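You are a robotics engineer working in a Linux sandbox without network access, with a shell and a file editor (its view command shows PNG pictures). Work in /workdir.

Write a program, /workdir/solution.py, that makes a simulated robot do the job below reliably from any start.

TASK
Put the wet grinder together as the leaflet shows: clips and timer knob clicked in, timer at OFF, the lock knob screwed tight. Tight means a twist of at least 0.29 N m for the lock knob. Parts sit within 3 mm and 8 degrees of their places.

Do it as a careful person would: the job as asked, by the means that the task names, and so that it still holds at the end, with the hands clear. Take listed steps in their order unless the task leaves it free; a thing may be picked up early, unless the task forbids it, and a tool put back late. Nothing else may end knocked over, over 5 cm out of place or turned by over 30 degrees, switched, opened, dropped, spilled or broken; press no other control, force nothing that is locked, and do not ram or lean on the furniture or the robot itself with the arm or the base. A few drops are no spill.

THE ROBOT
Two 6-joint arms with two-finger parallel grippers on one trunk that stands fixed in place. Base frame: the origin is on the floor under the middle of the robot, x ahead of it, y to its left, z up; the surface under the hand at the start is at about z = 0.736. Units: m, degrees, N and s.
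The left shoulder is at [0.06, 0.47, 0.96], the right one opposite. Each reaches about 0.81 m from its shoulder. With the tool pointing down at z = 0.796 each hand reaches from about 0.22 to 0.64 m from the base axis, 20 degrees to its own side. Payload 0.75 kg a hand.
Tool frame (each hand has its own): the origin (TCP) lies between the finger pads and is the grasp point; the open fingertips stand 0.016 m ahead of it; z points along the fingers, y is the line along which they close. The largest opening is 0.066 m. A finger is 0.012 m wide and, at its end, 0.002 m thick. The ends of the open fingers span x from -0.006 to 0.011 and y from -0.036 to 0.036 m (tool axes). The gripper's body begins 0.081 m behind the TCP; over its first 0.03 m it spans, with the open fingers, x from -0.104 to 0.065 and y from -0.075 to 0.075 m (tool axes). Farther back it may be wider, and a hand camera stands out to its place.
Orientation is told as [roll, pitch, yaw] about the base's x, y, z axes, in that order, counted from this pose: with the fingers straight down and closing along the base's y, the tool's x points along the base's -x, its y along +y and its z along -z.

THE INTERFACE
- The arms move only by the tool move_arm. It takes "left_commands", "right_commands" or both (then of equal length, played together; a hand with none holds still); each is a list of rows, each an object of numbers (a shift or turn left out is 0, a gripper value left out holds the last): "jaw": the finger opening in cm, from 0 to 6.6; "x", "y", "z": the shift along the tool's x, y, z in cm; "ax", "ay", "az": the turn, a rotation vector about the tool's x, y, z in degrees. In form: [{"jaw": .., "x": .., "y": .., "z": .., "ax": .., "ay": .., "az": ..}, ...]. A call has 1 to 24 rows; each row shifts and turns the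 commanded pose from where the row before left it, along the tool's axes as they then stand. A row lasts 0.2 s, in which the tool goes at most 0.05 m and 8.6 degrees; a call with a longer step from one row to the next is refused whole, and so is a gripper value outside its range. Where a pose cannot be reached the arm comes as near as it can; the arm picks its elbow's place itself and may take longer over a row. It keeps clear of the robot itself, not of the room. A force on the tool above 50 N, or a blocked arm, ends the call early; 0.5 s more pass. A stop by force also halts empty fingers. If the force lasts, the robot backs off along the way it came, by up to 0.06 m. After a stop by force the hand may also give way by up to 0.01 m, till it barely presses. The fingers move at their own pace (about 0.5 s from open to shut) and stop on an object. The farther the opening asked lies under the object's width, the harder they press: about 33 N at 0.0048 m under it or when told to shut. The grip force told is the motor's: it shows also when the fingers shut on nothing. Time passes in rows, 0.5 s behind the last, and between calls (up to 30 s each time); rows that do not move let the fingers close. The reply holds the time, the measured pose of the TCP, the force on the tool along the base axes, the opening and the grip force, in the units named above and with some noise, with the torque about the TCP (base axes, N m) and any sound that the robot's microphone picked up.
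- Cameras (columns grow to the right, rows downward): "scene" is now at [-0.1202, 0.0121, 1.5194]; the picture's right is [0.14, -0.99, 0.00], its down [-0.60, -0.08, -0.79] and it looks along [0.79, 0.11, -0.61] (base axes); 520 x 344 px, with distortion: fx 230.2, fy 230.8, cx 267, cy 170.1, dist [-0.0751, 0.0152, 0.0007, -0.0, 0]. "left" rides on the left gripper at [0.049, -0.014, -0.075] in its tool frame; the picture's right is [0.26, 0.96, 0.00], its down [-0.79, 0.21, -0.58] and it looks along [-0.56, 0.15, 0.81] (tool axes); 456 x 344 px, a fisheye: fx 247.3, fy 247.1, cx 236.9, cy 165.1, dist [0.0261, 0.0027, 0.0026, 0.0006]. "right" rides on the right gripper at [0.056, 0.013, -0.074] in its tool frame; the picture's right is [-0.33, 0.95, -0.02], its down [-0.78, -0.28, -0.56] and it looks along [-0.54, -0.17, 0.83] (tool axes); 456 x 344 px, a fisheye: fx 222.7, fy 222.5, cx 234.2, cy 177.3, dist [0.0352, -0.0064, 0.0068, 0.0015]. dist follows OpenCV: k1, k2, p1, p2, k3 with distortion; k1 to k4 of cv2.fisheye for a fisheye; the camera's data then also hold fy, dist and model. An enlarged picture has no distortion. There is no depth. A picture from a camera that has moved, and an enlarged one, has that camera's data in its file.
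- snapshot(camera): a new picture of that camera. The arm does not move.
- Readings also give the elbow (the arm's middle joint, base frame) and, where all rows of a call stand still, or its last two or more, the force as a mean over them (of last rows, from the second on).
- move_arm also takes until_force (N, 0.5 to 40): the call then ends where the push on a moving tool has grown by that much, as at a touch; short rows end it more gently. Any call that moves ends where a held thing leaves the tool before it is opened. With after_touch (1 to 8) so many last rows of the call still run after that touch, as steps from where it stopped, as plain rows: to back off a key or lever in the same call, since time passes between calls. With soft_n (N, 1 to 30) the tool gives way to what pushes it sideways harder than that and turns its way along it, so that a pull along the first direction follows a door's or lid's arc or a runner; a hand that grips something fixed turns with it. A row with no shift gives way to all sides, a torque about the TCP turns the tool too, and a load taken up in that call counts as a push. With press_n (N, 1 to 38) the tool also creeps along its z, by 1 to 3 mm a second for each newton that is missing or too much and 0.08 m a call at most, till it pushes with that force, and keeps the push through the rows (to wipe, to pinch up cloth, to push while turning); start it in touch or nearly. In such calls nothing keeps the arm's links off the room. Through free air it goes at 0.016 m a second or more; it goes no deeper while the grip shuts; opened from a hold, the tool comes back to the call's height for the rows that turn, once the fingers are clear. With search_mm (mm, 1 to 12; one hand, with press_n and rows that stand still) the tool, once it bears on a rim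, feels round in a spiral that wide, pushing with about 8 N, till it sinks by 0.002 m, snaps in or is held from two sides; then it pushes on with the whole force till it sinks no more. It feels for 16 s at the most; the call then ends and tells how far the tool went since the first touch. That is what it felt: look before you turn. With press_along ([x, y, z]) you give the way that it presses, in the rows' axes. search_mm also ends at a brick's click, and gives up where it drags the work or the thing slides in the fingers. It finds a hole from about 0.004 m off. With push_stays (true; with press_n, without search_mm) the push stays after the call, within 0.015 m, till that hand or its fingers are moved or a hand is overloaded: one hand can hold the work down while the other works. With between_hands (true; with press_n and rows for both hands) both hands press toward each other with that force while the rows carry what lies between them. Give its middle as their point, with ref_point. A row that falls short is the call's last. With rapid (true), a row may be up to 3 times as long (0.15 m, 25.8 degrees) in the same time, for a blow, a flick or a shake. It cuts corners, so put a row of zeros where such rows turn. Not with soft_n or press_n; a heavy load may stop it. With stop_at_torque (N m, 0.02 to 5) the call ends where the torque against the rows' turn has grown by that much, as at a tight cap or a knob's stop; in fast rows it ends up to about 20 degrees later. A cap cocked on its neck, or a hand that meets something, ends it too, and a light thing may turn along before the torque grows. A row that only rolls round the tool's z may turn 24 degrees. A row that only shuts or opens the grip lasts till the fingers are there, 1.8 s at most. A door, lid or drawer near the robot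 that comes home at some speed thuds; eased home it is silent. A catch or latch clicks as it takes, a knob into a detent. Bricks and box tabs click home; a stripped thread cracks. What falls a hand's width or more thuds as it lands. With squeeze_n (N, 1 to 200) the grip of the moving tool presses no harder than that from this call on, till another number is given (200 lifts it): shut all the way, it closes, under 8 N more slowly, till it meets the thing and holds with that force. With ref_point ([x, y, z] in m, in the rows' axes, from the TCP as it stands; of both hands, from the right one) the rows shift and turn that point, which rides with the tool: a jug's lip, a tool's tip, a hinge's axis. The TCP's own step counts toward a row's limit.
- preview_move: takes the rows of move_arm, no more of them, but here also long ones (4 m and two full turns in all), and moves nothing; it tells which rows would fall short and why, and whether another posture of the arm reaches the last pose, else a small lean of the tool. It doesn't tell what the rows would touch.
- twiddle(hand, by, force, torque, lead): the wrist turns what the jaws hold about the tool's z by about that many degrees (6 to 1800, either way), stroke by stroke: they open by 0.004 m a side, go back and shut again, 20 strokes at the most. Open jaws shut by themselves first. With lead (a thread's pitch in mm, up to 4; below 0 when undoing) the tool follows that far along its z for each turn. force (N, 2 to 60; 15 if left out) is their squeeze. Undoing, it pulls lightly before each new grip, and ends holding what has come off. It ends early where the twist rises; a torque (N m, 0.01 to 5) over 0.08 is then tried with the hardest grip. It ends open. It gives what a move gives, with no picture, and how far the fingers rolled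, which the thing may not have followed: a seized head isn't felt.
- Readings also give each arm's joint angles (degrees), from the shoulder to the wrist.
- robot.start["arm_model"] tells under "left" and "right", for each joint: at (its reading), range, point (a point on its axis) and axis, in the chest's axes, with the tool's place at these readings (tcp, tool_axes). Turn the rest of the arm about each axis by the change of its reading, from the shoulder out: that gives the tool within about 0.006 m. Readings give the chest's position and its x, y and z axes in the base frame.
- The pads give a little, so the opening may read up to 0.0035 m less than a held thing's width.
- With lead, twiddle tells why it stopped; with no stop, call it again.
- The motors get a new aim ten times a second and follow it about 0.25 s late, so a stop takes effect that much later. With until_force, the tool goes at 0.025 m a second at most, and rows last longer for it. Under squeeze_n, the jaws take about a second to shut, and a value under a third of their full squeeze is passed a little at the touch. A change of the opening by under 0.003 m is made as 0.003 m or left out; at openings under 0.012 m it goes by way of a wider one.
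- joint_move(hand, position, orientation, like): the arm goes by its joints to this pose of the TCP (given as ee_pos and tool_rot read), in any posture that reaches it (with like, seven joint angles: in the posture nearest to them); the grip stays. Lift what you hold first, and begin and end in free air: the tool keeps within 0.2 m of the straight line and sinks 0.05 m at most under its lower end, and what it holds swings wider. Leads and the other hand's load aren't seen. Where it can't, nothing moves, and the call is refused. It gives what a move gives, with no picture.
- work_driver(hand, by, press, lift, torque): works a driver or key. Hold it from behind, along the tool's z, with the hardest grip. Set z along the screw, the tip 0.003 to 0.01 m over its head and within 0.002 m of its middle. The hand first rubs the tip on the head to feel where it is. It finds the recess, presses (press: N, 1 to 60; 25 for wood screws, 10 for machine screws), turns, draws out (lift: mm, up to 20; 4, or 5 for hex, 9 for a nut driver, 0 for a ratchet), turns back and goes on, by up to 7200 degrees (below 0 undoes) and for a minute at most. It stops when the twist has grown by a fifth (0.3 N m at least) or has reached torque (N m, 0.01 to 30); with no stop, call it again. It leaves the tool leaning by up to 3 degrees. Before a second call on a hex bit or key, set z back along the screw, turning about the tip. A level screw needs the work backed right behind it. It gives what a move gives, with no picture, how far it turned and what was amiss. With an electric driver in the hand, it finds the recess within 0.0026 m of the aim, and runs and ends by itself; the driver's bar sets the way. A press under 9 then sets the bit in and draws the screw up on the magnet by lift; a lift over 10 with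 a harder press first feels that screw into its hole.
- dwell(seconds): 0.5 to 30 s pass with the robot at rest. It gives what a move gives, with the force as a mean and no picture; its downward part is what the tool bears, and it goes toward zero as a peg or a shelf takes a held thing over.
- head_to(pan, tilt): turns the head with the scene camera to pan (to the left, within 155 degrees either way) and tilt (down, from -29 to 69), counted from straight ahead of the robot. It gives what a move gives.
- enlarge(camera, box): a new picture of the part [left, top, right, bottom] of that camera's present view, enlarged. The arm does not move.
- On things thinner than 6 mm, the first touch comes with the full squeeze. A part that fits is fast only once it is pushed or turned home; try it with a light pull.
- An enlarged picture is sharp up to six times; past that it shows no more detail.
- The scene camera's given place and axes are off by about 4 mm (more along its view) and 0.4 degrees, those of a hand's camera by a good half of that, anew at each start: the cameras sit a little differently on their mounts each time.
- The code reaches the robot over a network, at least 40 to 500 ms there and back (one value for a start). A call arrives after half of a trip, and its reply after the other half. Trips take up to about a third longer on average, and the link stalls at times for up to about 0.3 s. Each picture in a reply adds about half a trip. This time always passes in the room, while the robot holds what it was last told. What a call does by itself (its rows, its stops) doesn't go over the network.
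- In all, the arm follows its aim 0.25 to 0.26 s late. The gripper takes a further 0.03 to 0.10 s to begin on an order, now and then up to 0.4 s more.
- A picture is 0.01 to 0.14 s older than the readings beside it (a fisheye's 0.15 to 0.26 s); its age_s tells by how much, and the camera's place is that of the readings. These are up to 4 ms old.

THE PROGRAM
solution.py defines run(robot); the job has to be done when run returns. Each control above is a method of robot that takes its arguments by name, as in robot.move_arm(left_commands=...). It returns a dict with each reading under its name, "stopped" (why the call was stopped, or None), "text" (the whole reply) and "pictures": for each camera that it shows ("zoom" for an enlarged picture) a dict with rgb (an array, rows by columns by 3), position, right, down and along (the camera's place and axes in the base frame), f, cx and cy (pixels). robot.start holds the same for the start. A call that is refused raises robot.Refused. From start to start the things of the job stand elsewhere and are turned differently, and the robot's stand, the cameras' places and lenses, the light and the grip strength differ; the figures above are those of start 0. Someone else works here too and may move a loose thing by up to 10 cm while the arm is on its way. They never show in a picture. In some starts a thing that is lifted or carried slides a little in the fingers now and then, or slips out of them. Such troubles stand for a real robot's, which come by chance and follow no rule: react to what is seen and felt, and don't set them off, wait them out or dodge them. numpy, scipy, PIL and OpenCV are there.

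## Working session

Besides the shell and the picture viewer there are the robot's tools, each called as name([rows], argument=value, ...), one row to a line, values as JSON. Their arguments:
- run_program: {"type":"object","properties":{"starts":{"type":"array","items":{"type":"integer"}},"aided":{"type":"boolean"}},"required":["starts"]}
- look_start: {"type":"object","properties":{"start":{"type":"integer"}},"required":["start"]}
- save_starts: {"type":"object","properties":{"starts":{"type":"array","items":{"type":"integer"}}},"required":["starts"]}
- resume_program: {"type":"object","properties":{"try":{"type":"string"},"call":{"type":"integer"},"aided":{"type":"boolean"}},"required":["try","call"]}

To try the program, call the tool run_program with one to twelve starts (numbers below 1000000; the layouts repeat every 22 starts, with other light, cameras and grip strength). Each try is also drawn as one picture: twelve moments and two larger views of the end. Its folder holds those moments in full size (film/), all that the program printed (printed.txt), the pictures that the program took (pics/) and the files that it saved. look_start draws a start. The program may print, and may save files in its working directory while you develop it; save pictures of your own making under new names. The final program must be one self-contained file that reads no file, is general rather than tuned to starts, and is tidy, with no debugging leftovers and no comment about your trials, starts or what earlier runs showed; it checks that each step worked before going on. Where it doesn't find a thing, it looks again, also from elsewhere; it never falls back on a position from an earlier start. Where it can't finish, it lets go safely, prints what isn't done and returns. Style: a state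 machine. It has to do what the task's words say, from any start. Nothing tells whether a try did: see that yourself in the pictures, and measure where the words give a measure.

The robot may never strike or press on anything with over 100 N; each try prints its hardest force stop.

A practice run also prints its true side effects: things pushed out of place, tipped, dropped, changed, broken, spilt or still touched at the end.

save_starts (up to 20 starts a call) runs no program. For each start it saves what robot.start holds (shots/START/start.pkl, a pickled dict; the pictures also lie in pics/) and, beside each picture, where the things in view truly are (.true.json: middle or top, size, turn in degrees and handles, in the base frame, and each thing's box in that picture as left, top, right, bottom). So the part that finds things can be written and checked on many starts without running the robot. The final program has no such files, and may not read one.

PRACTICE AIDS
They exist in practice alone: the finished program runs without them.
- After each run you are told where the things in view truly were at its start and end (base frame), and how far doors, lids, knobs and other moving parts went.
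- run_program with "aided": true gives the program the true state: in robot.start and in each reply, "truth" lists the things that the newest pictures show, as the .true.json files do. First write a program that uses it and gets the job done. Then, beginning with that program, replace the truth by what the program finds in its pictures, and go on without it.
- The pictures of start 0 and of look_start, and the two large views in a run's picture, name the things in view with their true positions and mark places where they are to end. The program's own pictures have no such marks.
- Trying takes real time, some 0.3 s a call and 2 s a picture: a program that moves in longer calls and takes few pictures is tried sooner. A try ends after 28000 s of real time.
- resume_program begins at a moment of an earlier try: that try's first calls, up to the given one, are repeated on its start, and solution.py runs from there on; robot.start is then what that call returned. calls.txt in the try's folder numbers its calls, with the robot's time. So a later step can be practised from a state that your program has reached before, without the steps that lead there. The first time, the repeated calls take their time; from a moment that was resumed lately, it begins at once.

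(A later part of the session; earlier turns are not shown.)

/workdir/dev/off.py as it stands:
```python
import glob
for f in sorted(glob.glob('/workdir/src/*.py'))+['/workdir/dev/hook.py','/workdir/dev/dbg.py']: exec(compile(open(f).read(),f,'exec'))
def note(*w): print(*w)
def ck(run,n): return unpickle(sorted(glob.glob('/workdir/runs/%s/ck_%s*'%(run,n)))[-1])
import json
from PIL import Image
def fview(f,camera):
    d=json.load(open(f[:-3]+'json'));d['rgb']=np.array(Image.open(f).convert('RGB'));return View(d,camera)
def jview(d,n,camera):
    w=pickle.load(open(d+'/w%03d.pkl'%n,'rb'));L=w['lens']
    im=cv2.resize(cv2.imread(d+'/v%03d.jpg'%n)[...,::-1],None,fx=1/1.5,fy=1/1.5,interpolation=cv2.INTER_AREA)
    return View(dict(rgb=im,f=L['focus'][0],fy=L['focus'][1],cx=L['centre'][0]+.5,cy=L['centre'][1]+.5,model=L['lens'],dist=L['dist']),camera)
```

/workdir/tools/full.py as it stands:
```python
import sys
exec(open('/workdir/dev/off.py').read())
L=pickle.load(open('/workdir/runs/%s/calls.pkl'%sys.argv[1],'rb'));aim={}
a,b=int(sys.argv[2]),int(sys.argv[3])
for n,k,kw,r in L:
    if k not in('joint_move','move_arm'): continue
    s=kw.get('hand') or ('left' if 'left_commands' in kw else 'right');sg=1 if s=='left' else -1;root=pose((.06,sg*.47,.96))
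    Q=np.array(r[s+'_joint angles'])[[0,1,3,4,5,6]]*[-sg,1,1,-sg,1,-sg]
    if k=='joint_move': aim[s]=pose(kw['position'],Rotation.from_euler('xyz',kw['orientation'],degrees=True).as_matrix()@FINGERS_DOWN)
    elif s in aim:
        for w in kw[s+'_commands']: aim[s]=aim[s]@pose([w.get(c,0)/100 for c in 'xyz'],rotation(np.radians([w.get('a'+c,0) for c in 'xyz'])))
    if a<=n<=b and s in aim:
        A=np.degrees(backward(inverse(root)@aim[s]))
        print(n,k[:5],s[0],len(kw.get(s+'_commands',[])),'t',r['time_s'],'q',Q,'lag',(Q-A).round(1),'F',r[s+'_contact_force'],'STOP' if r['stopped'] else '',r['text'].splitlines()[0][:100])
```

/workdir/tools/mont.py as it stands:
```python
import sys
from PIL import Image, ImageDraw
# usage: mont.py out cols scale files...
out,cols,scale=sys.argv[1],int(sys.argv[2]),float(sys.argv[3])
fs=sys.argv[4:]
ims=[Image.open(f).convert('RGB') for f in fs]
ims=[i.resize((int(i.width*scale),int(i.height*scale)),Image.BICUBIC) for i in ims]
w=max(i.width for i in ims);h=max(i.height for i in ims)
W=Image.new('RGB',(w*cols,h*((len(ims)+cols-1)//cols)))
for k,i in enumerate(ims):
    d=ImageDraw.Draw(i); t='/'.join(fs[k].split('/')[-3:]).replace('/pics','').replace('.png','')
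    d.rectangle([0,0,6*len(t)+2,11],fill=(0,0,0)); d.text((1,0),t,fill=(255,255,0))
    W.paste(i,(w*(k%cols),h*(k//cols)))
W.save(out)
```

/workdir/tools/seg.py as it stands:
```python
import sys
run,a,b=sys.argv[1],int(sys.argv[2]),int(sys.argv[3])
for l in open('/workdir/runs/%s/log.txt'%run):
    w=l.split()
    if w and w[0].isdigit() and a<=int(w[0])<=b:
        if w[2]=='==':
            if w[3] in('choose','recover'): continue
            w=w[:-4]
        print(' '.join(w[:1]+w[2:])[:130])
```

```bash
cd /workdir && wc src/*.py && sed -n 1,420p src/70_job.py
```

```text
   286   1520  11079 src/10_geometry.py
   199   1485  10269 src/20_models.py
   387   2150  17880 src/30_vision.py
   308   1954  15068 src/40_arm.py
   426   2877  24057 src/50_scene.py
   457   3476  26924 src/60_planner.py
   699   3808  34217 src/70_job.py
  2762  17270 139494 total


# ---------------------------------------------------------------- the job

PATIENCE = 10  # setbacks allowed for one part
TIGHT = 0.29  # N m: the twist that the lock knob needs
FULL_SQUEEZE = 200


def note(*words):
    pass


class Job:
    """A state machine: each state is a method that does one step, checks it and returns the next state."""

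    def __init__(self, robot):
        self.robot = robot
        self.belief = Belief()
        self.arms = [Arm(robot, side, self.belief) for side in ("left", "right")]
        self.scene = Scene(robot, self.belief, self.arms)
        self.planner = Planner(self.scene)
        self.todo = self.scene.parts[1:]
        self.stage = self.survey  # the state from which the work is taken up again after a setback
        self.arm = self.plan = None
        self.bearing = None  # the pose of the hand that was chosen for setting the held part down
        self.spin = 0.0  # the turn that the cradle or the lock knob is to get
        self.setbacks = self.rounds = self.presses = self.catches = self.pulls = self.retries = 0

    @property
    def part(self):
        return self.todo[0]

    def run(self, state=None):
        state = state or self.survey
        while state and self.setbacks < PATIENCE + 7:
            try:
                state = self.step(state)
            except (Trouble, self.robot.Refused) as trouble:
                print(trouble)
                self.setbacks += 1
                state = self.recover if self.setbacks < PATIENCE + 4 else self.give_up
        print("Not put on: " + ", ".join(part.name for part in self.todo) if self.todo else "The grinder is put together.")

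    def step(self, state):
        return state()

    # moves and looks that several states use

    @staticmethod
    def home(arm):
        return tool_pose((0.25, arm.sign * 0.44, 1.08), 0, 0)

    def nearer(self, point):
        return self.arms[int(point[1] < self.scene.base.at[1])]

    def use(self, arm):
        """Only one arm is over the table at a time."""
        if self.arm not in (None, arm):
            self.travel(self.home(self.arm), lift=HOVER)
            self.arm.jump(self.arm.joints(self.home(self.arm)))
        self.arm = arm

    def travel(self, goal, jaw=None, lift=0.0):
        way = self.planner.route(self.arm, goal, self.arm.width if jaw is None else jaw, lift)
        self.arm.follow(np.vstack([way, way[-1:]]), jaw=jaw, jaw_row=len(way) // 2)

    def rise(self, by=HOVER, **how):
        self.arm.slide(self.arm.above(self.arm.hand.world, by), **how)

    def look(self, *lead, view=None):
        """Looks from the working hand; tells whether the first of the given parts is where it was expected."""
        amiss = self.scene.look(self.arm, lead, view)
        return not any((self.scene.base if part.done else part) in amiss for part in lead[:1])

    def peer(self, target, distance, turn=0, tilt=5, spin=0):
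        """Turns the working hand's camera on a place; tells whether the arm could."""
        arm, camera = self.arm, self.arm.camera.T
        R = tool_pose(target, heading_of(target - arm.root[:3, 3]) + turn * DEG, tilt * DEG)[:3, :3] @ rot_z(spin * DEG)
        goal = arm.leaned(pose(target - R @ (camera[:3, 3] + distance * camera[:3, 2]), R), 35 * DEG)
        free = leeway(arm.joints(goal)) > 0 and crowding(arm, goal, WIDEST, self.scene.obstacles()) == 0
        if free:
            self.travel(goal, jaw=WIDEST)
        return free

    def miss(self, goal):
        """Where the fingertips are against where a pose would have them."""
        return apply(self.arm.hand.world, FINGERTIP) - apply(goal, FINGERTIP)

    def settle(self, goal, tolerance=1.3 * MM, tries=3):
        for _ in range(tries):
            aim = self.arm.spared(goal)
            turn = np.linalg.norm(difference(aim, self.arm.hand.world)[3:])
            if np.linalg.norm(self.miss(aim) * [1, 1, 0.5]) < tolerance and turn < DEG:
                return
            self.correct(aim)

    def correct(self, goal):
        self.travel(goal) if self.arm.load > LIGHT or self.arm.q[2] < 44 * DEG else self.arm.slide(goal)

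    def jolt(self):
        """After a touch, the base may have slid, and the cradle turned if the hand is near it."""
        self.belief.loosen(self.scene.base, spread((1, 1, 0), (0, 0, 0.4)))
        if self.scene.cradle.done and np.linalg.norm((self.arm.hand.at - self.scene.base.at) * FLAT) < 0.095:
            self.belief.loosen(self.scene.cradle, spread((0.3, 0.3, 0), (0.3, 0.3, 5)))

    def close_on(self, plan, squeeze=FULL_SQUEEZE, gap=PICK_GAP):
        """Comes down on a part from above, after a last look, and shuts the fingers on it."""
        self.use(plan.arm)
        arm, part = plan.arm, plan.part
        clear = apply(part.world, part.cloud())[:, 2].max() + 12 * MM - apply(plan.hand, FINGERTIP)[2]
        for height in sorted({max(clear, HOVER), np.clip(clear, HOVER, 50 * MM)}, reverse=True):
            self.travel(plan.over(height), jaw=plan.width + gap)
            if not self.scene.inspect(arm, part):
                part.lose()
                raise Trouble(f"the {part.name} is not where it was")
            if (np.abs(difference(part.world @ plan.grip, plan.hand)) > spread(30, (8, 8, 25))).any():
                raise Trouble(f"the {part.name} lies another way")
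        self.settle(plan.over(HOVER), 4 * MM, 1)
        arm.slide(plan.over(0.5 * MM))
        self.grasp(plan, squeeze)

    def grasp(self, plan, squeeze):
        arm, part, goal = plan.arm, plan.part, plan.over(0)
        threaded = part.name == "lock knob" and part.seated()
        tolerance = (2.5 if threaded else 1.5) * MM
        self.settle(goal, tolerance, 2)
        note("at grip", self.miss(goal) / MM)
        if np.linalg.norm(self.miss(goal)) < 3 * tolerance:
            arm.set_jaw(0, squeeze_n=squeeze)
            note("width", arm.width / MM, plan.width / MM)
            if -5 * MM < arm.width - plan.width < (1.5 + 0.3 * self.setbacks) * MM:
                return
            part.lose()
        raise Trouble(f"the fingers did not get hold of the {part.name}")

    def check_held(self):
        if abs(self.arm.width - self.plan.width) > 6 * MM:
            self.arm.held, self.stage = None, self.choose
            self.part.lose()
            raise Trouble(f"the {self.part.name} has slipped out of the fingers")

    def look_at_held(self):
        """Sees where the grinder stands and how the part lies in the fingers; tells whether that could be made out."""
        arm, part, scene = self.arm, self.part, self.scene
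        self.check_held()
        eye, lead = scene.eyes[arm], (part, part.seat.parent)
        view = eye.whole()
        self.belief.loosen(arm.grip, spread((0.8, 0.2, 0.6), 1) if part.name == "clip" else spread((1.2, 0.2, 1.2), (1, 4, 1)))
        amiss = scene.look(arm, lead, view)
        if part in amiss:
            self.belief.loosen(arm.grip, spread((5, 0.3, 5), (4, 15, 4)))
        if scene.base in amiss:
            scene.check_base()
        if part in amiss or scene.base in amiss:
            amiss = scene.look(arm, lead, view)
        if part.name == "clip" and part not in amiss:
            self.belief.loosen(arm.grip, spread((0.5, 0.1, 0.5), (0.3, 2, 0.3)))
            self.look(part, view=eye.close_up(part.middle, 0.035))
        if part is scene.drum and part not in amiss:
            scene.watch(arm)
        return part not in amiss

    def destination(self):
        """Where the held part is to go, a little aside after a failed try."""
        tries = self.setbacks + self.catches
        return shifted(self.part.goal, 0.9 * MM * rot_z(2.4 * tries)[0] * (tries > 1))

    def placing(self, where):
        """The hand's pose, with the least turn from the chosen one, that brings the held part to a pose."""
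        poses = where @ self.part.sized(self.part.kind.alike) @ self.arm.hand.seen_from(self.part)
        return self.arm.leaned(poses[np.argmax((poses[:, :3, :3] * self.bearing[:3, :3]).sum((1, 2)))], 33 * DEG)

    def let_go(self, place):
        """Leaves the held part at a place and looks whether it stays there."""
        arm, part = self.arm, self.part
        play, proud = (1.5, part.kind.proud) if place is part.seat else (20, 0)
        offset = np.clip(part.offset(place), -spread((play, play, 0), (0, 0, 180)), spread((play, play, proud), (0, 0, 180)))
        doubt = spread((1.5, 0.5, 0.7), 1) if part.name == "clip" and proud else spread((1.5, 1.5, 0.2 + proud / 5), (0.5, 0.5, 2))
        self.belief.put(part, place.parent, nudged(place.T, offset), doubt)
        poised = part.name == "clip" and place is part.seat and not arm.snapped  # the least move of the hand may upset it
        if part.mass < HEAVY and not poised:
            arm.relax()
        arm.held, self.stage, opening = None, self.choose, self.plan.width + RELEASE_GAP
        arm.set_jaw(opening) if part.mass < SLIGHT else arm.follow(arm.q[None], jaw=opening, free=False)
        self.jolt()
        for _ in range(2):
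            self.rise()
            if self.scene.inspect(arm, part, place.parent):
                return
        part.lose()

    def skittish(self):
        """Whether the held part is light and goes onto the cradle, which turns away if it is touched amiss."""
        return self.part.kind.on == "cradle" and self.arm.load < LIGHT

    def lower(self, goal, room, step):
        """Lowers the held part to a pose; tells whether it got there.

        Where it catches, a weighty part is wiggled, and a light one is raised and tried a little aside.
        """
        arm, part, aim = self.arm, self.part, goal
        outside = part.offset(part.seat)[2] > part.entry - 3 * MM
        for attempt in range(3 if arm.load > LIGHT else 1 if self.skittish() and outside else 7):
            height = self.miss(goal)[2]
            if attempt and arm.load > LIGHT:
                aim = shifted(aim, -0.6 * np.clip(self.miss(goal) * FLAT, -3 * MM, 3 * MM))
                touching, radius = shifted(aim, (height - MM) * UP), 1.2 * MM * attempt
                arm.push(np.array([arm.joints(arm.swayed(touching, radius * way)) for way in Round.spokes(1, 0.8)]), -UP)
            elif attempt:
                aim = shifted(goal, 1.5 * MM * rot_z(2.4 * attempt)[0])
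                arm.push(arm.line(shifted(aim, (height + 5 * MM) * UP), 3 * MM), 0)
            arm.push(arm.line(shifted(aim, -2 * MM * UP), step), -2 * UP)
            note("insert", attempt, self.miss(goal) / MM, arm.force)
            if self.miss(goal)[2] < room:
                return True
        return False

    def snug(self, goal):
        """Draws a clip in its slot toward its stone, since farther out it would topple into the drum."""
        arm, inward = self.arm, -self.part.seat.world[:3, 0]
        for force in (1, 3, 5):
            if not arm.snapped and (self.miss(goal) @ inward < 0.3 * MM or self.miss(goal)[2] > 2.5 * MM):
                arm.push(arm.line(shifted(goal, (inward - UP) * MM), MM), force * inward - (1.5 + 0.4 * force) * UP)
                note("snug", force, self.miss(goal) @ inward / MM, self.miss(goal) / MM, arm.force)

    def skew(self):
        """How far the cradle is turned from where the leaflet shows it."""
        return self.scene.cradle.offset(self.scene.cradle.seat)[5]

    def swing(self, start, angle):
        """Postures that take the hand from a pose round the shaft."""
        hub = self.scene.base.point(SHAFT_TIP * MM * UP)
        shares = eased(int(abs(angle) / (7 * DEG)) + 3)
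        return np.array([self.arm.joints(about(hub, rot_z(share * angle)) @ start) for share in shares])

    def touch(self, goal):
        """Brings the shut fingertips down onto what they meet in a pose."""
        over = self.arm.above(goal, 10 * MM)
        self.travel(over, jaw=0)
        self.settle(over)
        self.arm.push(self.arm.line(shifted(goal, -5 * MM * UP), 5 * MM), -4 * UP)

    def press(self, goal, most=46):
        """Presses down harder and harder till something snaps.

        The hand works against its own sliding, and urges a clip toward its stone so that it does not topple.
        """
        arm, before, slid = self.arm, 4, np.zeros(3)
        inward, touched = -self.part.seat.world[:3, 0] * (self.part.name == "clip"), self.miss(goal)
        for force in (force for force in (14, 21, 27, 32, 37, 42, 46) if force <= most):
            q = arm.joints(shifted(goal, self.miss(goal)[2] * UP))
            q[1:3] = arm.q[1:3]
            urge = 0.07 * force * inward - np.clip(1.5 * slid / MM, -5, 5)
            arm.push(np.array([q, q]), np.outer([(before + force) / 2, force], -UP) + urge)
            before, slid = force, (self.miss(goal) - touched) * FLAT
            note("press", force, self.miss(goal) / MM, arm.force, slid / MM, float(slid @ inward / MM))
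            strained = arm.aim is None or np.linalg.norm(arm.force) > 44 and not self.scene.helper
            if arm.snapped or strained or slid @ inward < -3 * MM or np.linalg.norm(self.miss(goal)) > 9 * MM:
                break
        self.part.fast = arm.snapped
        arm.relax()

    def dismiss_helper(self):
        helper = self.scene.helper
        if helper:
            self.use(helper)
            self.scene.helper = None
            helper.relax()
            self.rise(jaw=0.04, jaw_row=2, free=False)
            self.jolt()
            self.look(self.scene.cradle)

    # states: getting ready

    def survey(self):
        for arm in self.arms:
            self.scene.calibrate_camera(arm)
            arm.jump(arm.joints(self.home(arm)))
        self.scene.survey(pan=2 * self.setbacks * (-1) ** self.setbacks)
        self.planner.uneven = [stone.at for stone in self.scene.named("stone")]
        return self.calibrate

    def calibrate(self):
        """Learns how each hand truly stands against its readings from looks at the things on the table."""
        scene, self.stage = self.scene, self.calibrate
        for arm in self.arms:
            self.use(arm)
            near = np.mean([p.at for p in scene.known(scene.base) if arm.sign * p.at[1] > 0] or [scene.sides[arm]], axis=0)
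            top = scene.base.point(BASE_TOP * MM * UP)
            for view in ((near, 0.33, 0, -10), (near, 0.3, 50, 20, 70), (near, 0.3, -50, 20, -70), (top, 0.32, 0, 10)):
                if self.peer(*view):
                    self.look()
        return self.pull_base

    def pull_base(self):
        """Draws the base by its shaft toward the table's edge, where the hands can reach down into the drum."""
        base, self.stage = self.scene.base, self.pull_base
        shift = self.planner.base_shift(0.012 * (self.pulls > 0)) if self.pulls < 6 else None
        plan = shift is not None and self.planner.pulling(shift, self.arm)
        if not plan:
            self.setbacks, self.stage = 0, self.choose
            return self.choose
        self.pulls += 1
        self.close_on(plan, gap=2 * PICK_GAP)
        arm, before = self.arm, base.at
        self.tow(plan, shift)
        arm.set_jaw(plan.width + 2 * PICK_GAP)
        self.jolt()
        arm.slide(shifted(arm.hand.world, 0.02 * UP - 0.07 * arm.hand.world[:3, 2]), 25 * MM)
        if not self.look(base):
            raise Trouble("the base has not followed the hand")
        self.pulls += 3 * (np.linalg.norm(base.at - before) < 10 * MM)
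        return self.pull_base

    def tow(self, plan, shift):
        """Draws the base step by step; where it lags behind, harder and with a little lift."""
        arm, base, reach, extra = self.arm, self.scene.base, 25 * MM, np.zeros(3)
        for k in range(7):
            step = shift * min(1, reach / np.linalg.norm(shift))
            before, way = arm.tip(arm.hand.world), self.planner.towing(arm, step)
            if len(way) < 4:
                return
            arm.push(way, 12 * unit(step) + extra + max(extra @ unit(step), 0) * UP, gentle=True)
            note("force", arm.force, arm.q / DEG)
            arm.relax()
            after, lost = arm.tip(arm.hand.world), arm.width < plan.width - 5 * MM
            moved, lag = (after - before) * FLAT, (arm.tip(arm.pose_at(way[-1])) - after) * FLAT
            reach, extra = 25 * MM + np.linalg.norm(moved), np.clip(extra + 0.35 * lag / MM, -6, 6)
            base.T = shifted(base.T, moved / (1 + lost))
            self.belief.loosen(base, spread([4, 4, 0] + lost * np.abs(moved) / (3 * MM), (0, 0, 4)))
            self.look(base)
            note("pulled", arm.side, step / MM, moved / MM, extra, yaw_of(base.world) / DEG)
            shift = self.planner.base_shift(0.008)
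            if shift is None or lost or k and np.linalg.norm(moved) < 3 * MM:
                return

    # states: one part after the other

    def choose(self):
        """Decides what the next part of the leaflet needs."""
        self.rounds, self.stage = self.rounds + 1, self.choose
        if not self.todo or self.rounds > 3 * PATIENCE or self.setbacks > PATIENCE:
            return self.finish
        part = self.part
        if not part.found:
            return self.find
        if part.seated() and self.presses < (5 if part.name == "clip" else 3):
            return {"clip": self.click, "timer knob": self.click, "lock knob": self.screw}.get(part.name, self.tick_off)
        if part.name == "sleeve" and abs(self.skew()) > 4 * DEG:
            self.spin = -self.skew()
            return self.turn_cradle
        taken = [other.seat.T for other in self.scene.named(part.name) if other.done]
        plans = []
        for T in part.sized(part.kind.seats):
            if not any(np.allclose(T, other, atol=0.01) for other in taken):
                part.seat = Frame(T, self.scene.named(part.kind.on)[0])
                plans.append(self.planner.plan(part))
        self.plan = plan = min(plans, key=lambda plan: plan.cost)
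        if plan.cost > 40 * (1 + self.setbacks):
            return self.examine
        part.seat, self.spin = plan.seat, plan.spin
        note("plan", part.name, plan.arm.side, plan.cost, 180 - tilt_of(plan.hand) / DEG, plan.stopover is not None, plan.spin / DEG)
        return self.turn_cradle if plan.spin else self.pick

    def look_round(self):
        """Looks from the head, with the hands out of the way, for all that is missing."""
        scene = self.scene
        self.use(None)
        scene.check_base()
        scene.search(scene.head, scene.overview(), scene.parts)
        return self.choose

    def find(self):
        """Looks for the missing part, first from the head and then from the hands."""
        scene, part = self.scene, self.part
        self.look_round()
        for k, target in enumerate(scene.hiding_places(part)):
            if part.found:
                break
            self.use(self.nearer(target))
            turn = 40 * ((k + self.setbacks) % 3 - 1)
            steep = part.handled and scene.in_drum(target)
            if steep and self.peer(target, 0.25, turn / 2, 30, 150 * (-1) ** k) or self.peer(target, 0.32, turn, 10):
                view = scene.eyes[self.arm].whole()
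                self.look(view=view)
                scene.search(scene.eyes[self.arm], view, [part])
        if not part.found:
            raise Trouble(f"the {part.name} is not to be seen")
        return self.choose

    def examine(self):
        """Takes closer looks at a part that seems to lie where no hand can take it well."""
        part = self.part
        self.use(self.nearer(part.at))
        seen = [self.scene.inspect(self.arm, part) for turn in (-40, 40) if self.peer(part.at, 0.22, turn, 15)]
        if self.setbacks % 2 or not all(seen):
            part.lose()
        raise Trouble(f"no good hold brings the {part.name} to its place")

    def turn_cradle(self):
        """Turns the cradle by its hub."""
        cradle = self.scene.cradle
        plan = self.planner.stroke(cradle, self.spin, self.arm)
        note("stroke", plan.arm.side, self.spin / DEG, plan.spin / DEG, 180 - tilt_of(plan.hand) / DEG)
        self.close_on(plan)
        arm = self.arm
        before = arm.hand.world
        arm.push(self.swing(plan.over(0), plan.spin + np.sign(plan.spin) * DEG), 0)
        cradle.T = cradle.T @ pose(R=rot_z(yaw_of(arm.hand.world @ inverse(before))))
        arm.set_jaw(plan.width + PICK_GAP)
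        self.rise()
        self.jolt()
        self.look(cradle)
        note("turned", self.skew() / DEG)
        return self.choose

    def pick(self):
        plan, part = self.plan, self.part
        self.planner.failed.append(plan)
```

```bash
cd /workdir && sed -n 420,700p src/70_job.py
```

```text
        self.planner.failed.append(plan)
        self.close_on(plan)
        self.planner.failed.remove(plan)
        arm = self.arm
        planned = part.seen_from(arm.hand) @ plan.grip
        slid = pose((apply(planned, FINGERTIP) - FINGERTIP) * [1, 0, 1], rot_y(difference(planned, np.eye(4))[4]))
        self.belief.put(arm.grip, arm.hand, pose(FINGERTIP), spread((1, 0.4, 1), 1.5))
        self.belief.put(part, arm.grip, slid @ pose(-FINGERTIP) @ inverse(plan.grip), spread(0, 0))
        arm.held, arm.spent, arm.snapped = part, part.name == "stone", False
        too_far = part.name == "cover" and not part.handled and arm.q[1] > FAR_OUT + 5 * DEG
        part.handled, part.fast, part.lost_at_seat, part.last_seen = True, False, False, []
        plan.hand, self.presses, self.retries, self.stage = arm.hand.world, 0, 0, self.carry
        if too_far:
            return self.draw_near
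        self.rise(free=arm.load < LIGHT)
        self.check_held()
        return self.carry

    def draw_near(self):
        """Draws a part that is too far out for the shoulder to lift it nearer, where it is taken anew."""
        table = self.scene.table
        self.arm.trace(self.planner.skimming(self.arm), free=False)
        self.let_go(Frame(self.part.seen_from(table), table))
        return self.choose

    def carry(self):
        arm, part = self.arm, self.part
        if self.plan.stopover is not None:
            return self.set_aside
        self.bearing = self.planner.placing(arm, part.seat.world, part.entry + 7 * MM)
        if self.bearing is None:
            return self.put_back
        if arm.spent and arm.joints(self.bearing)[1] < arm.q[1] - 3 * DEG:
            arm.spent = False
            return self.carry
        if part.name == "lock knob":
            _, self.bearing, self.spin = self.planner.arc(arm, self.bearing, part.seat.at, -np.pi)
        goal = arm.above(self.bearing, self.planner.rise(part))
        goal = arm.leaning(arm.tip(goal), 1.5 * DEG * arm.load) @ goal
        self.travel(arm.spared(goal) if arm.spent else goal)
        return self.align

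    def set_aside(self):
        """Lays the part down where it can be taken in a better hold or by the other hand."""
        arm, scene, where = self.arm, self.scene, self.plan.stopover
        self.bearing = self.planner.placing(arm, where, HOVER)
        if self.bearing is None:
            return self.put_back
        self.travel(arm.above(self.bearing, 20 * MM))
        self.look_at_held()
        arm.push(arm.line(shifted(self.placing(where), -1.5 * MM * UP), 6 * MM), -UP)
        support = scene.base if where[2, 3] > scene.base.at[2] + 0.06 else scene.table
        mistaken = self.stage == self.put_back and self.rounds > 2
        self.let_go(Frame(inverse(support.world) @ where, support))
        if mistaken and self.part.found:
            self.part.lose()
        return self.choose

    def align(self):
        """Brings the held part exactly over its seat."""
        arm, part, self.stage = self.arm, self.part, self.align
        self.belief.loosen(self.scene.base, spread((0.3, 0.3, 0.1), (0, 0, 0.2)))
        if part.shape.reach > 0.12:
            self.scene.check_base()
        for _ in range(4):
            if not self.look_at_held() or self.planner.placing(arm, part.seat.world, 0) is None:
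                return self.put_back
            if self.planner.placing(arm, part.seat.world, 0, self.bearing) is None:
                self.stage = self.carry
                raise Trouble(f"the {part.name} has turned in the fingers")
            goal = arm.above(self.placing(self.destination()), part.entry + 7 * MM)
            twist = difference(goal, arm.hand.world)
            note("align", twist / spread(1, 1), difference(self.arm.grip.T, pose(FINGERTIP)) / spread(1, 1))
            if (np.abs(twist) < spread((4, 4, 12), 4.5)).all():
                break
            self.correct(arm.spared(goal))
        self.settle(goal, (1 + 0.5 * arm.load) * MM)
        return self.start_thread if part.name == "lock knob" else self.insert

    def insert(self):
        """Lowers the part into its seat. One that is well on its way and nearly there may slide the rest by itself."""
        arm, part = self.arm, self.part
        goal, long = self.placing(self.destination()), part.entry > 40 * MM
        short = stop_short(arm, goal, arm.width + RELEASE_GAP, self.scene.obstacles(part), part.kind.slack)[1]
        bites = [bite * MM for bite in ((26, 50) if long else (11,)) if part.entry > 1.8 * bite * MM]
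        begun = all(self.lower(arm.above(goal, part.entry - bite), min(0.4 * bite, 14 * MM), 4 * MM) for bite in bites)
        down = begun and self.lower(shifted(goal, short * UP), 4 * MM, (5 + 4 * long) * MM)
        if not (down or begun and self.miss(goal)[2] < min(part.entry - 14 * MM, 0.05 + arm.load)):
            arm.push(arm.line(arm.spared(arm.above(goal, part.entry + 7 * MM)), 6 * MM), 0)
            self.catches += self.skittish()
            if self.catches % 3:
                self.jolt()
                return self.align
            raise Trouble(f"the {part.name} does not go into its place")
        if part.name == "timer knob":
            self.press(goal)
        elif part.name == "clip":
            self.snug(goal)
        return self.release

    def start_thread(self):
        """Sets the lock knob on the shaft and gives it a first turn, in which it finds the thread."""
        arm, part = self.arm, self.part
        goal = shifted(self.placing(self.destination()), (part.entry - 3 * MM) * UP)
        arm.push(arm.line(goal, 4 * MM), -4 * UP)
        arm.push(self.swing(goal, self.spin), -3 * UP)
        self.jolt()
        self.look_at_held()
        note("thread", part.offset(part.seat) / spread(1, 1))
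        if part.offset(part.seat)[2] > part.entry - 2.2 * MM:
            self.rise(15 * MM)
            raise Trouble("the lock knob does not find the thread")
        return self.release

    def release(self):
        part = self.part
        if self.skittish() and not self.arm.snapped:
            self.jolt()
            if self.look_at_held() and np.linalg.norm(part.offset(part.seat)[:2]) > 6 * MM:
                self.rise(part.entry + 7 * MM, free=False)
                raise Trouble(f"the cradle has turned away from the {part.name}")
        self.let_go(part.seat)
        part.fast = self.arm.snapped
        note("seated", part.name, part.found, part.offset(part.seat) / spread(1, 1))
        return self.choose

    def click(self):
        """Presses a clip or the timer knob home with the shut fingertips."""
        part = self.part
        if part.fast:
            return self.tick_off
        unsteady = part.name == "clip" and not self.scene.helper
        if unsteady and self.presses:
            return self.steady_cradle
        plan = self.planner.pressing(part, self.arm)
        if plan.spin:
            self.spin = plan.spin
            return self.turn_cradle
        self.use(plan.arm)
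        self.arm.snapped, self.presses = False, self.presses + 1
        if self.scene.helper:
            self.travel(plan.over(HOVER), jaw=0.04)
            self.belief.loosen(part, spread((0.5, 0.5, 3), 1))
            self.look(part, part.seat.parent)
        self.touch(plan.over(0))
        self.press(plan.over(-3 * MM), 32 if unsteady else 46)
        self.rise(jaw=0.04, jaw_row=2, free=False)
        self.jolt()
        self.belief.loosen(part, spread(1, 1))
        if not (self.look(part, part.seat.parent) or part.fast):
            part.lose()
        note("clicked", part.fast, part.found, part.offset(part.seat) / spread(1, 1))
        self.dismiss_helper()
        return self.tick_off if part.fast and part.name == "clip" else self.choose

    def steady_cradle(self):
        """Under a stiff clip the cradle tips, and the axle takes the push. So the other hand holds the far stone down."""
        scene, clip = self.scene, self.part
        stone = max(scene.named("stone"), key=lambda stone: np.linalg.norm(stone.at - clip.at))
        arm = self.nearer(stone.at) if self.presses == 1 else self.arms[self.presses % 2]
        self.spin = arm.sign * np.pi / 2 - heading_of(stone.at - scene.base.at)
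        if abs(self.spin) > 15 * DEG:
            return self.turn_cradle
        self.use(arm)
        self.travel(arm.above(self.planner.steadying(arm, stone), HOVER), jaw=0)
        self.look(scene.cradle)
        self.touch(self.planner.steadying(arm, stone))
        arm.push(np.array([arm.q] * 3), np.outer([12, 21, 29], -UP))
        self.jolt()
        scene.helper, self.arm = arm, None
        return self.click

    def screw(self):
        """Turns the lock knob, stroke by stroke, till it is down on the washer and the twist has risen.

        The fingers act as a slipping clutch: they squeeze only as hard as that twist needs, which spares the thread.
        The last strokes are short, since slipping fingers creep off the knob.
        """
        part, squeeze = self.part, 18 + 4 * self.setbacks
        plan = self.planner.stroke(part, -150 * DEG, self.arm)
        idle = [0.08 + 0.37 * np.sin(tilt_of(plan.hand))]  # twists that the joints' friction alone shows
        arm, end, twist = plan.arm, plan.turned(plan.spin), 0.0
        for stroke in range(int(12 * 2 * np.pi / abs(plan.spin))):
            angle = max(plan.spin, -DEG * (40 if twist > 0.12 else 75 if part.offset(part.seat)[2] < MM else 360))
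            start = end.turned(-angle)
            if stroke:
                back = yaw_of(start.over(0) @ inverse(arm.hand.world))
                arm.follow(self.swing(start.turned(-back).over(0), back))
            (self.grasp if stroke else self.close_on)(start, squeeze)
            arm.push(self.swing(start.over(0), angle), -3 * UP * (stroke < 2))
            twist = arm.torque[2] - np.median(idle)
            if twist > 0.12:
                squeeze = min(1.3 * squeeze, FULL_SQUEEZE)
            else:
                idle.append(arm.torque[2])
            arm.push(np.array([arm.q] * 3), 0, jaw=plan.width + PICK_GAP, jaw_row=1)
            self.jolt()
            self.belief.loosen(part, spread((0, 0, 1), 0))
            if not self.look(part):
                raise Trouble("the lock knob is not on the shaft")
            note("screw", angle / DEG, twist, np.median(idle), squeeze, part.offset(part.seat)[2] / MM)
            margin = 1.4 if self.setbacks < 3 and squeeze < FULL_SQUEEZE else 1.1
            if twist > margin * TIGHT and part.offset(part.seat)[2] < 1.5 * MM:
                return self.tick_off
        raise Trouble("the lock knob does not get tight")

    def tick_off(self):
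        part = self.todo.pop(0)
        part.done = True
        self.belief.put(part, part.seat.parent, nudged(part.seat.T, part.offset(part.seat) * [1, 1, 0, 0, 0, 1]),
                        spread((0.5, 0.5, 0.3), (0.3, 0.3, 1)))
        self.setbacks = self.rounds = self.presses = self.catches = 0
        if part is self.scene.drum:
            self.scene.named("sleeve")[0].found = False  # easily mistaken, and the drum may have hidden the true one
            return self.look_round
        return self.verify if part is self.scene.parts[-1] else self.choose

    def verify(self):
        """With the hands away, looks whether the loose cover has stayed on."""
        scene, cover = self.scene, self.scene.named("cover")[0]
        self.use(None)
        scene.check_base()
        if scene.in_seat(cover, scene.head):
            return self.finish
        cover.done = False
        cover.lose()
        self.todo.append(cover)
        raise Trouble("the cover has come off")

    # states: after a setback, and at the end

    def recover(self):
        arm = self.arm
        if arm and arm.held:
            self.check_held()
            arm.spent = arm.load > LIGHT
            self.scene.check_base()
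            self.jolt()
            self.retries += 1
            if self.retries in (2, 4) and arm.q[1] > FAR_OUT and self.stage != self.align:
                return self.draw_near
            return self.stage if self.retries < 3 + 2 * arm.load and self.setbacks < PATIENCE else self.put_back
        if arm:
            arm.set_jaw(min(arm.width + RELEASE_GAP, WIDEST))
        self.dismiss_helper()
        self.use(None)
        if self.scene.base.found:
            self.scene.check_base()
        return self.stage

    def put_back(self):
        """Sets the held part down on a free place, or else where it was taken."""
        arm, part, table, self.stage = self.arm, self.part, self.scene.table, self.put_back
        self.planner.failed.append(self.plan)
        self.plan.stopover = self.planner.resting_place(arm)
        if self.plan.stopover is not None:
            return self.set_aside
        self.travel(arm.above(self.plan.hand, 20 * MM))
        arm.push(arm.line(self.plan.hand, 5 * MM), -UP)
        self.let_go(Frame(part.seen_from(table), table))
        return self.choose

    def give_up(self):
        """Lowers what is still held onto whatever is under it and opens the fingers."""
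        arm = self.arm
        if arm and arm.held:
            points, obstacles = apply(arm.held.world, arm.held.cloud()), self.scene.obstacles(arm.held)
            drop = next(z for z in np.arange(0, 1, 2 * MM) if distances(points - z * UP, obstacles, 2 * MM).min() < MM)
            arm.push(arm.line(shifted(arm.hand.world, -drop * UP), 8 * MM), 0)
            arm.held = None
            arm.set_jaw(arm.width + RELEASE_GAP)
        return self.finish

    def finish(self):
        self.dismiss_helper()
        self.use(None)


def run(robot):
    Job(robot).run()
```

```bash
cd /workdir && python tools/seg.py 079_start131 270 345
```

```text
270 width 24.6 25.6
271 == carry clip
271 == set_aside clip
273 look 3 base:0.93/109 clip:0.71/83
274 look 3 base:0.90/66 clip:0.68/175
279 look 5 base:0.82/132 crad:0.47/46 clip:0.80/80
279 plan clip right 2.8 74.3 False 0.0
279 == pick clip
281 look 4 base:0.80/214 clip:0.74/57
282 at grip [0.585, -0.083, 0.713]
283 width 24.6 25.6
284 == carry clip
286 == align clip
287 look 10 base:0.79/174 crad:0.63/476 clip:0.74/64
288 look 6 base:0.97/108 crad:0.70/783 clip:0.74/128
288 align [1.3, -0.6, -31.1, 0.6, -0.6, 0.4] [0.0, -0.1, 0.8, 0.5, -0.7, 1.0]
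290 look 7 base:0.79/221 crad:0.63/422 ston:0.39/106 clip:0.83/63
291 look 5 base:0.67/73 crad:0.50/463 ston:0.25/184 clip:0.79/125
291 align [0.0, -1.8, 0.1, 8.1, -0.0, -0.4] [-1.1, -0.2, 1.4, 0.8, -8.7, 0.5]
293 look 8 base:0.79/195 crad:0.66/295 clip:0.79/62
294 look 5 base:0.96/75 crad:0.86/45 clip:0.89/66
294 align [0.4, -1.1, 1.8, 1.3, -0.4, 0.2] [-1.3, -0.2, 1.9, 1.0, -9.7, 0.6]
295 == insert clip
296 insert 0 [-0.5, 1.9, -1.5] [6.8, 7.7, 10.7]
297 snug 1 1.8 [-2.0, -1.8, -1.4] [4.9, 8.8, -4.7]
297 == release clip
298 look 7 base:0.87/110 crad:0.50/466 ston:0.21/126 clip:0.87/33
299 look 3 crad:0.15/181 clip:0.89/66
302 look 8 base:0.74/187 crad:0.63/493 ston:0.17/163 clip:0.20/43
302 look 8 base:0.74/187 crad:0.62/546 ston:0.17/187 clip:0.64/72
302 seated clip True [2.7, 0.5, 1.3, 1.2, -1.0, 3.4]
302 == click clip
310 press 14 [-1.0, 0.7, -2.7] [-4.1, 7.9, 8.8] [-1.0, 0.1, -0.0] -0.133
311 press 21 [-0.5, 0.8, -3.2] [0.6, -2.2, 16.5] [-0.522, 0.197, -0.0] -0.206
312 press 27 [-0.8, 1.0, -3.6] [14.1, -18.1, 25.7] [-0.824, 0.421, -0.0] -0.434
313 press 32 [-1.2, 0.9, -4.0] [10.4, -13.4, 28.7] [-1.2, 0.3, -0.0] -0.333
316 look 11 base:0.79/214 crad:0.68/424 clip:0.66/80 wipe:0.25/33 lock:0.38/35
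316 clicked False True [2.6, -0.0, 2.2, 0.7, -1.4, 3.0]
316 == click clip
316 == steady_cradle clip
320 look 8 base:0.66/145 crad:0.77/626 ston:0.36/103 clip:0.76/34
323 == click clip
325 look 7 base:0.68/26 crad:0.74/465 ston:0.26/244 clip:0.64/64
329 press 14 [-1.4, 1.6, -0.3] [0.5, 0.8, 7.6] [-0.9, 1.0, -0.0] -1.0
330 press 21 [-1.7, 1.7, -0.7] [13.2, -20.8, 20.1] [-1.3, 1.1, -0.0] -1.1
331 press 27 [-2.1, 1.6, -1.0] [3.2, -5.5, 17.1] [-1.7, 1.0, -0.0] -1.0
332 press 32 [-2.5, 1.8, -1.6] [16.2, -25.6, 28.8] [-2.1, 1.2, -0.0] -1.2
333 press 37 [-2.9, 2.2, -1.8] [9.0, -14.2, 27.7] [-2.5, 1.5, -0.0] -1.5
334 the left arm was stopped: stopped in row 2 (left hand): the force on the tool pa
334 press 42 [-3.1, 2.2, -1.2] [-1.9, 4.3, -0.6] [-2.7, 1.6, -0.0] -1.6
338 look 7 base:0.71/17 crad:0.71/654 clip:0.34/64
338 clicked False False [2.4, -0.6, 1.6, -0.6, -4.0, 3.8]
343 look 8 base:0.66/111 crad:0.66/485 ston:0.28/125
343 == find clip
```

```bash
cd /workdir && python tools/seg.py 079_start131 345 450; ls runs/079_start131 | grep -E '^v3[0-4]' | tr '\n' ' '; python tools/full.py 079_start131 326 338
```

```text
346 look 6 base:0.78/177 crad:0.63/314 ston:0.26/97
348 look 1 clip:0.52/105
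348 in seat clip 0.524 0.002 0.181
353 look 11 base:0.80/180 crad:0.60/456 ston:0.28/151
354 look 1 clip:0.56/148
354 in seat clip 0.558 0.208 0.319
358 look 8 base:0.77/107 crad:0.66/713 ston:0.38/166 ston:0.13/113
359 look 1 clip:0.37/179
359 in seat clip 0.369 0.298 0.254
363 look 12 base:0.78/221 crad:0.67/494 clip:0.37/21 time:0.09/18
364 look 1 clip:0.27/50
364 in seat clip 0.272 0.016 0.336
366 look 1
368 look 3 base:0.86/19
372 look 6 base:0.71/139 crad:0.66/166
373 look 1 clip:0.17/68
373 in seat clip 0.172 0.0 0.0
375 look 11 base:0.74/167 crad:0.43/112 ston:0.27/54 cove:-0.15/11
376 look 1 clip:0.17/73
376 in seat clip 0.174 0.01 -0.03
380 look 2
384 look 8 base:0.67/50
385 look 0
385 in seat clip None 0.0 0.0
389 TROUBLE the clip is not to be seen
393 look 6 base:0.79/176 crad:0.60/311 ston:0.38/105 ston:0.25/96
393 == find clip
394 look 6 base:0.80/176 crad:0.60/312 ston:0.39/104 ston:0.26/96
396 look 1 clip:0.50/103
396 in seat clip 0.503 0.002 0.194
402 look 11 base:0.82/186 crad:0.64/354 ston:0.27/110 lock:0.38/42 time:0.21/26
403 look 1 clip:0.48/65
403 in seat clip 0.481 0.018 0.023
406 look 9 base:0.72/191 crad:0.62/471 ston:0.10/71 ston:0.26/180
407 look 1 clip:0.45/168
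407 in seat clip 0.45 0.144 0.414
411 look 10 base:0.79/170 crad:0.56/789 ston:0.38/136 ston:0.28/242
412 look 1 clip:0.45/168
412 in seat clip 0.45 0.242 0.136
414 found clip 0.538 0.0 [0.376, 0.048, 0.846]
414 == examine clip
417 look 7 base:0.71/137 crad:0.53/120 clip:0.33/11
417 look 7 base:0.71/137 crad:0.53/120 clip:0.33/11
419 look 6 base:0.75/160 crad:0.38/77 ston:0.22/108
419 look 6 base:0.75/160 crad:0.38/77 ston:0.22/108
419 TROUBLE no good hold brings the clip to its place
423 look 6 base:0.80/176 crad:0.61/311 ston:0.39/104 ston:0.26/97
423 == find clip
424 look 6 base:0.80/176 crad:0.61/313 ston:0.38/104 ston:0.28/96
426 look 1 clip:0.47/124
426 in seat clip 0.472 0.114 0.287
427 found clip 0.554 0.11 [0.377, 0.055, 0.843]
427 == examine clip
429 look 8 base:0.69/134 crad:0.50/77 clip:0.27/10 clip:-0.03/50
429 look 8 base:0.69/134 crad:0.50/77 clip:0.27/10 clip:0.24/57
431 look 7 base:0.84/136 crad:0.27/58 ston:0.26/92 clip:0.38/31
431 TROUBLE no good hold brings the clip to its place
435 look 6 base:0.80/176 crad:0.61/313 ston:0.38/104 ston:0.27/96
435 == find clip
436 look 6 base:0.80/176 crad:0.61/314 ston:0.38/104 ston:0.29/96
438 look 1 clip:0.48/168
438 in seat clip 0.478 0.111 0.267
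441 found clip 0.534 0.0 [0.382, 0.056, 0.843]
441 plan clip left 153.3 90.0 True 0.0
441 == pick clip
444 look 3 base:0.64/13 drum:0.28/236 clip:0.05/114
444 look 3 base:0.59/12 drum:0.32/237 clip:0.14/112
444 TROUBLE the clip is not where it was
450 look 6 base:0.79/177 crad:0.59/282 ston:0.15/97
450 == find clip
v302.jpg v316.jpg v320.jpg v325.jpg v338.jpg v343.jpg v346.jpg v348.jpg 326 move_ l 4 t 631.7 q [ -55.8   39.6   55.8    5.1   84.6 -146.9] lag [ 0.2  0.3  0.3 -0.2  0.3  0.1] F [-3.7, 4.4, 3.5]  time_s: 631.7
327 move_ l 2 t 632.9 q [ -55.9   39.6   55.3    5.2   84.5 -147. ] lag [ 0.1  1.6  0.8 -0.1 -0.  -0.1] F [5.9, -7.9, 0.4]  time_s: 632.9
328 move_ l 4 t 634.3 q [ -55.8   39.7   57.7    5.1   82.  -147. ] lag [ 0.1 -0.6 -0.2 -0.1  0.2 -0. ] F [8.4, -13.1, 19.8]  time_s: 634.3
329 move_ l 2 t 635.3 q [ -55.9   39.5   57.9    5.3   82.1 -147. ] lag [ 0.2 -0.2 -0.3 -0.  -0.3 -0. ] F [0.5, 0.8, 7.6]  time_s: 635.3
330 move_ l 2 t 636.3 q [ -55.9   39.4   58.2    5.3   81.9 -147.2] lag [ 0.1 -0.9 -0.6  0.2 -0.4 -0.2] F [13.2, -20.8, 20.1]  time_s: 636.3
331 move_ l 2 t 637.4 q [ -55.9   39.1   58.8    5.1   81.4 -147.3] lag [-0.1 -1.8 -0.6 -0.  -0.8 -0.3] F [3.2, -5.5, 17.1]  time_s: 637.4
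332 move_ l 2 t 638.4 q [ -56.    38.9   59.2    5.2   81.  -147.3] lag [-0.1 -2.3 -1.1 -0.1 -1.1 -0.3] F [16.2, -25.6, 28.8]  time_s: 638.4
333 move_ l 2 t 639.4 q [ -56.    38.9   59.4    5.1   80.9 -147.3] lag [-0.3 -2.7 -1.6  0.  -1.1 -0.3] F [9.0, -14.2, 27.7]  time_s: 639.4
334 move_ l 2 t 640.5 q [ -56.1   38.7   59.7    5.3   80.7 -147.4] lag [-0.4 -3.3 -1.7  0.  -1.2 -0.4] F [-1.9, 4.3, -0.6] STOP time_s: 640.5
335 joint l 0 t 641.4 q [ -56.1   38.7   59.7    5.3   80.7 -147.4] lag [-0.1  1.6  0.4  0.   0.  -0. ] F [-2.3, 2.8, -1.8]  time_s: 641.4
336 move_ l 2 t 642.4 q [ -56.1   38.7   59.7    5.3   80.7 -147.4] lag [-0.1  1.6  0.4  0.   0.  -0. ] F [-4.1, 4.1, -3.2]  time_s: 642.4
337 move_ l 4 t 643.8 q [ -56.1   37.7   54.2    5.3   86.7 -147. ] lag [-0.1  2.7  0.6  0.1 -0.2  0.1] F [-0.1, 0.7, -8.8]  time_s: 643.8
```

```bash
cd /workdir && python tools/mont.py /tmp/m.jpg 3 1.0 runs/079_start131/v302.jpg runs/079_start131/v316.jpg runs/079_start131/v325.jpg runs/079_start131/v338.jpg runs/079_start131/v343.jpg runs/079_start131/v348.jpg; ls runs/079_start131 | grep -v -E '^(v|w|ck_)' ; ls runs/079_start131/film
```

```text
calls.pkl
calls.txt
film
film.png
log.txt
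pics
printed.txt
solution.py
start.pkl
00_0s.png
01_49s.png
02_85s.png
03_143s.png
04_210s.png
05_319s.png
06_460s.png
07_635s.png
08_843s.png
09_1049s.png
10_1232s.png
11_1412s.png
```

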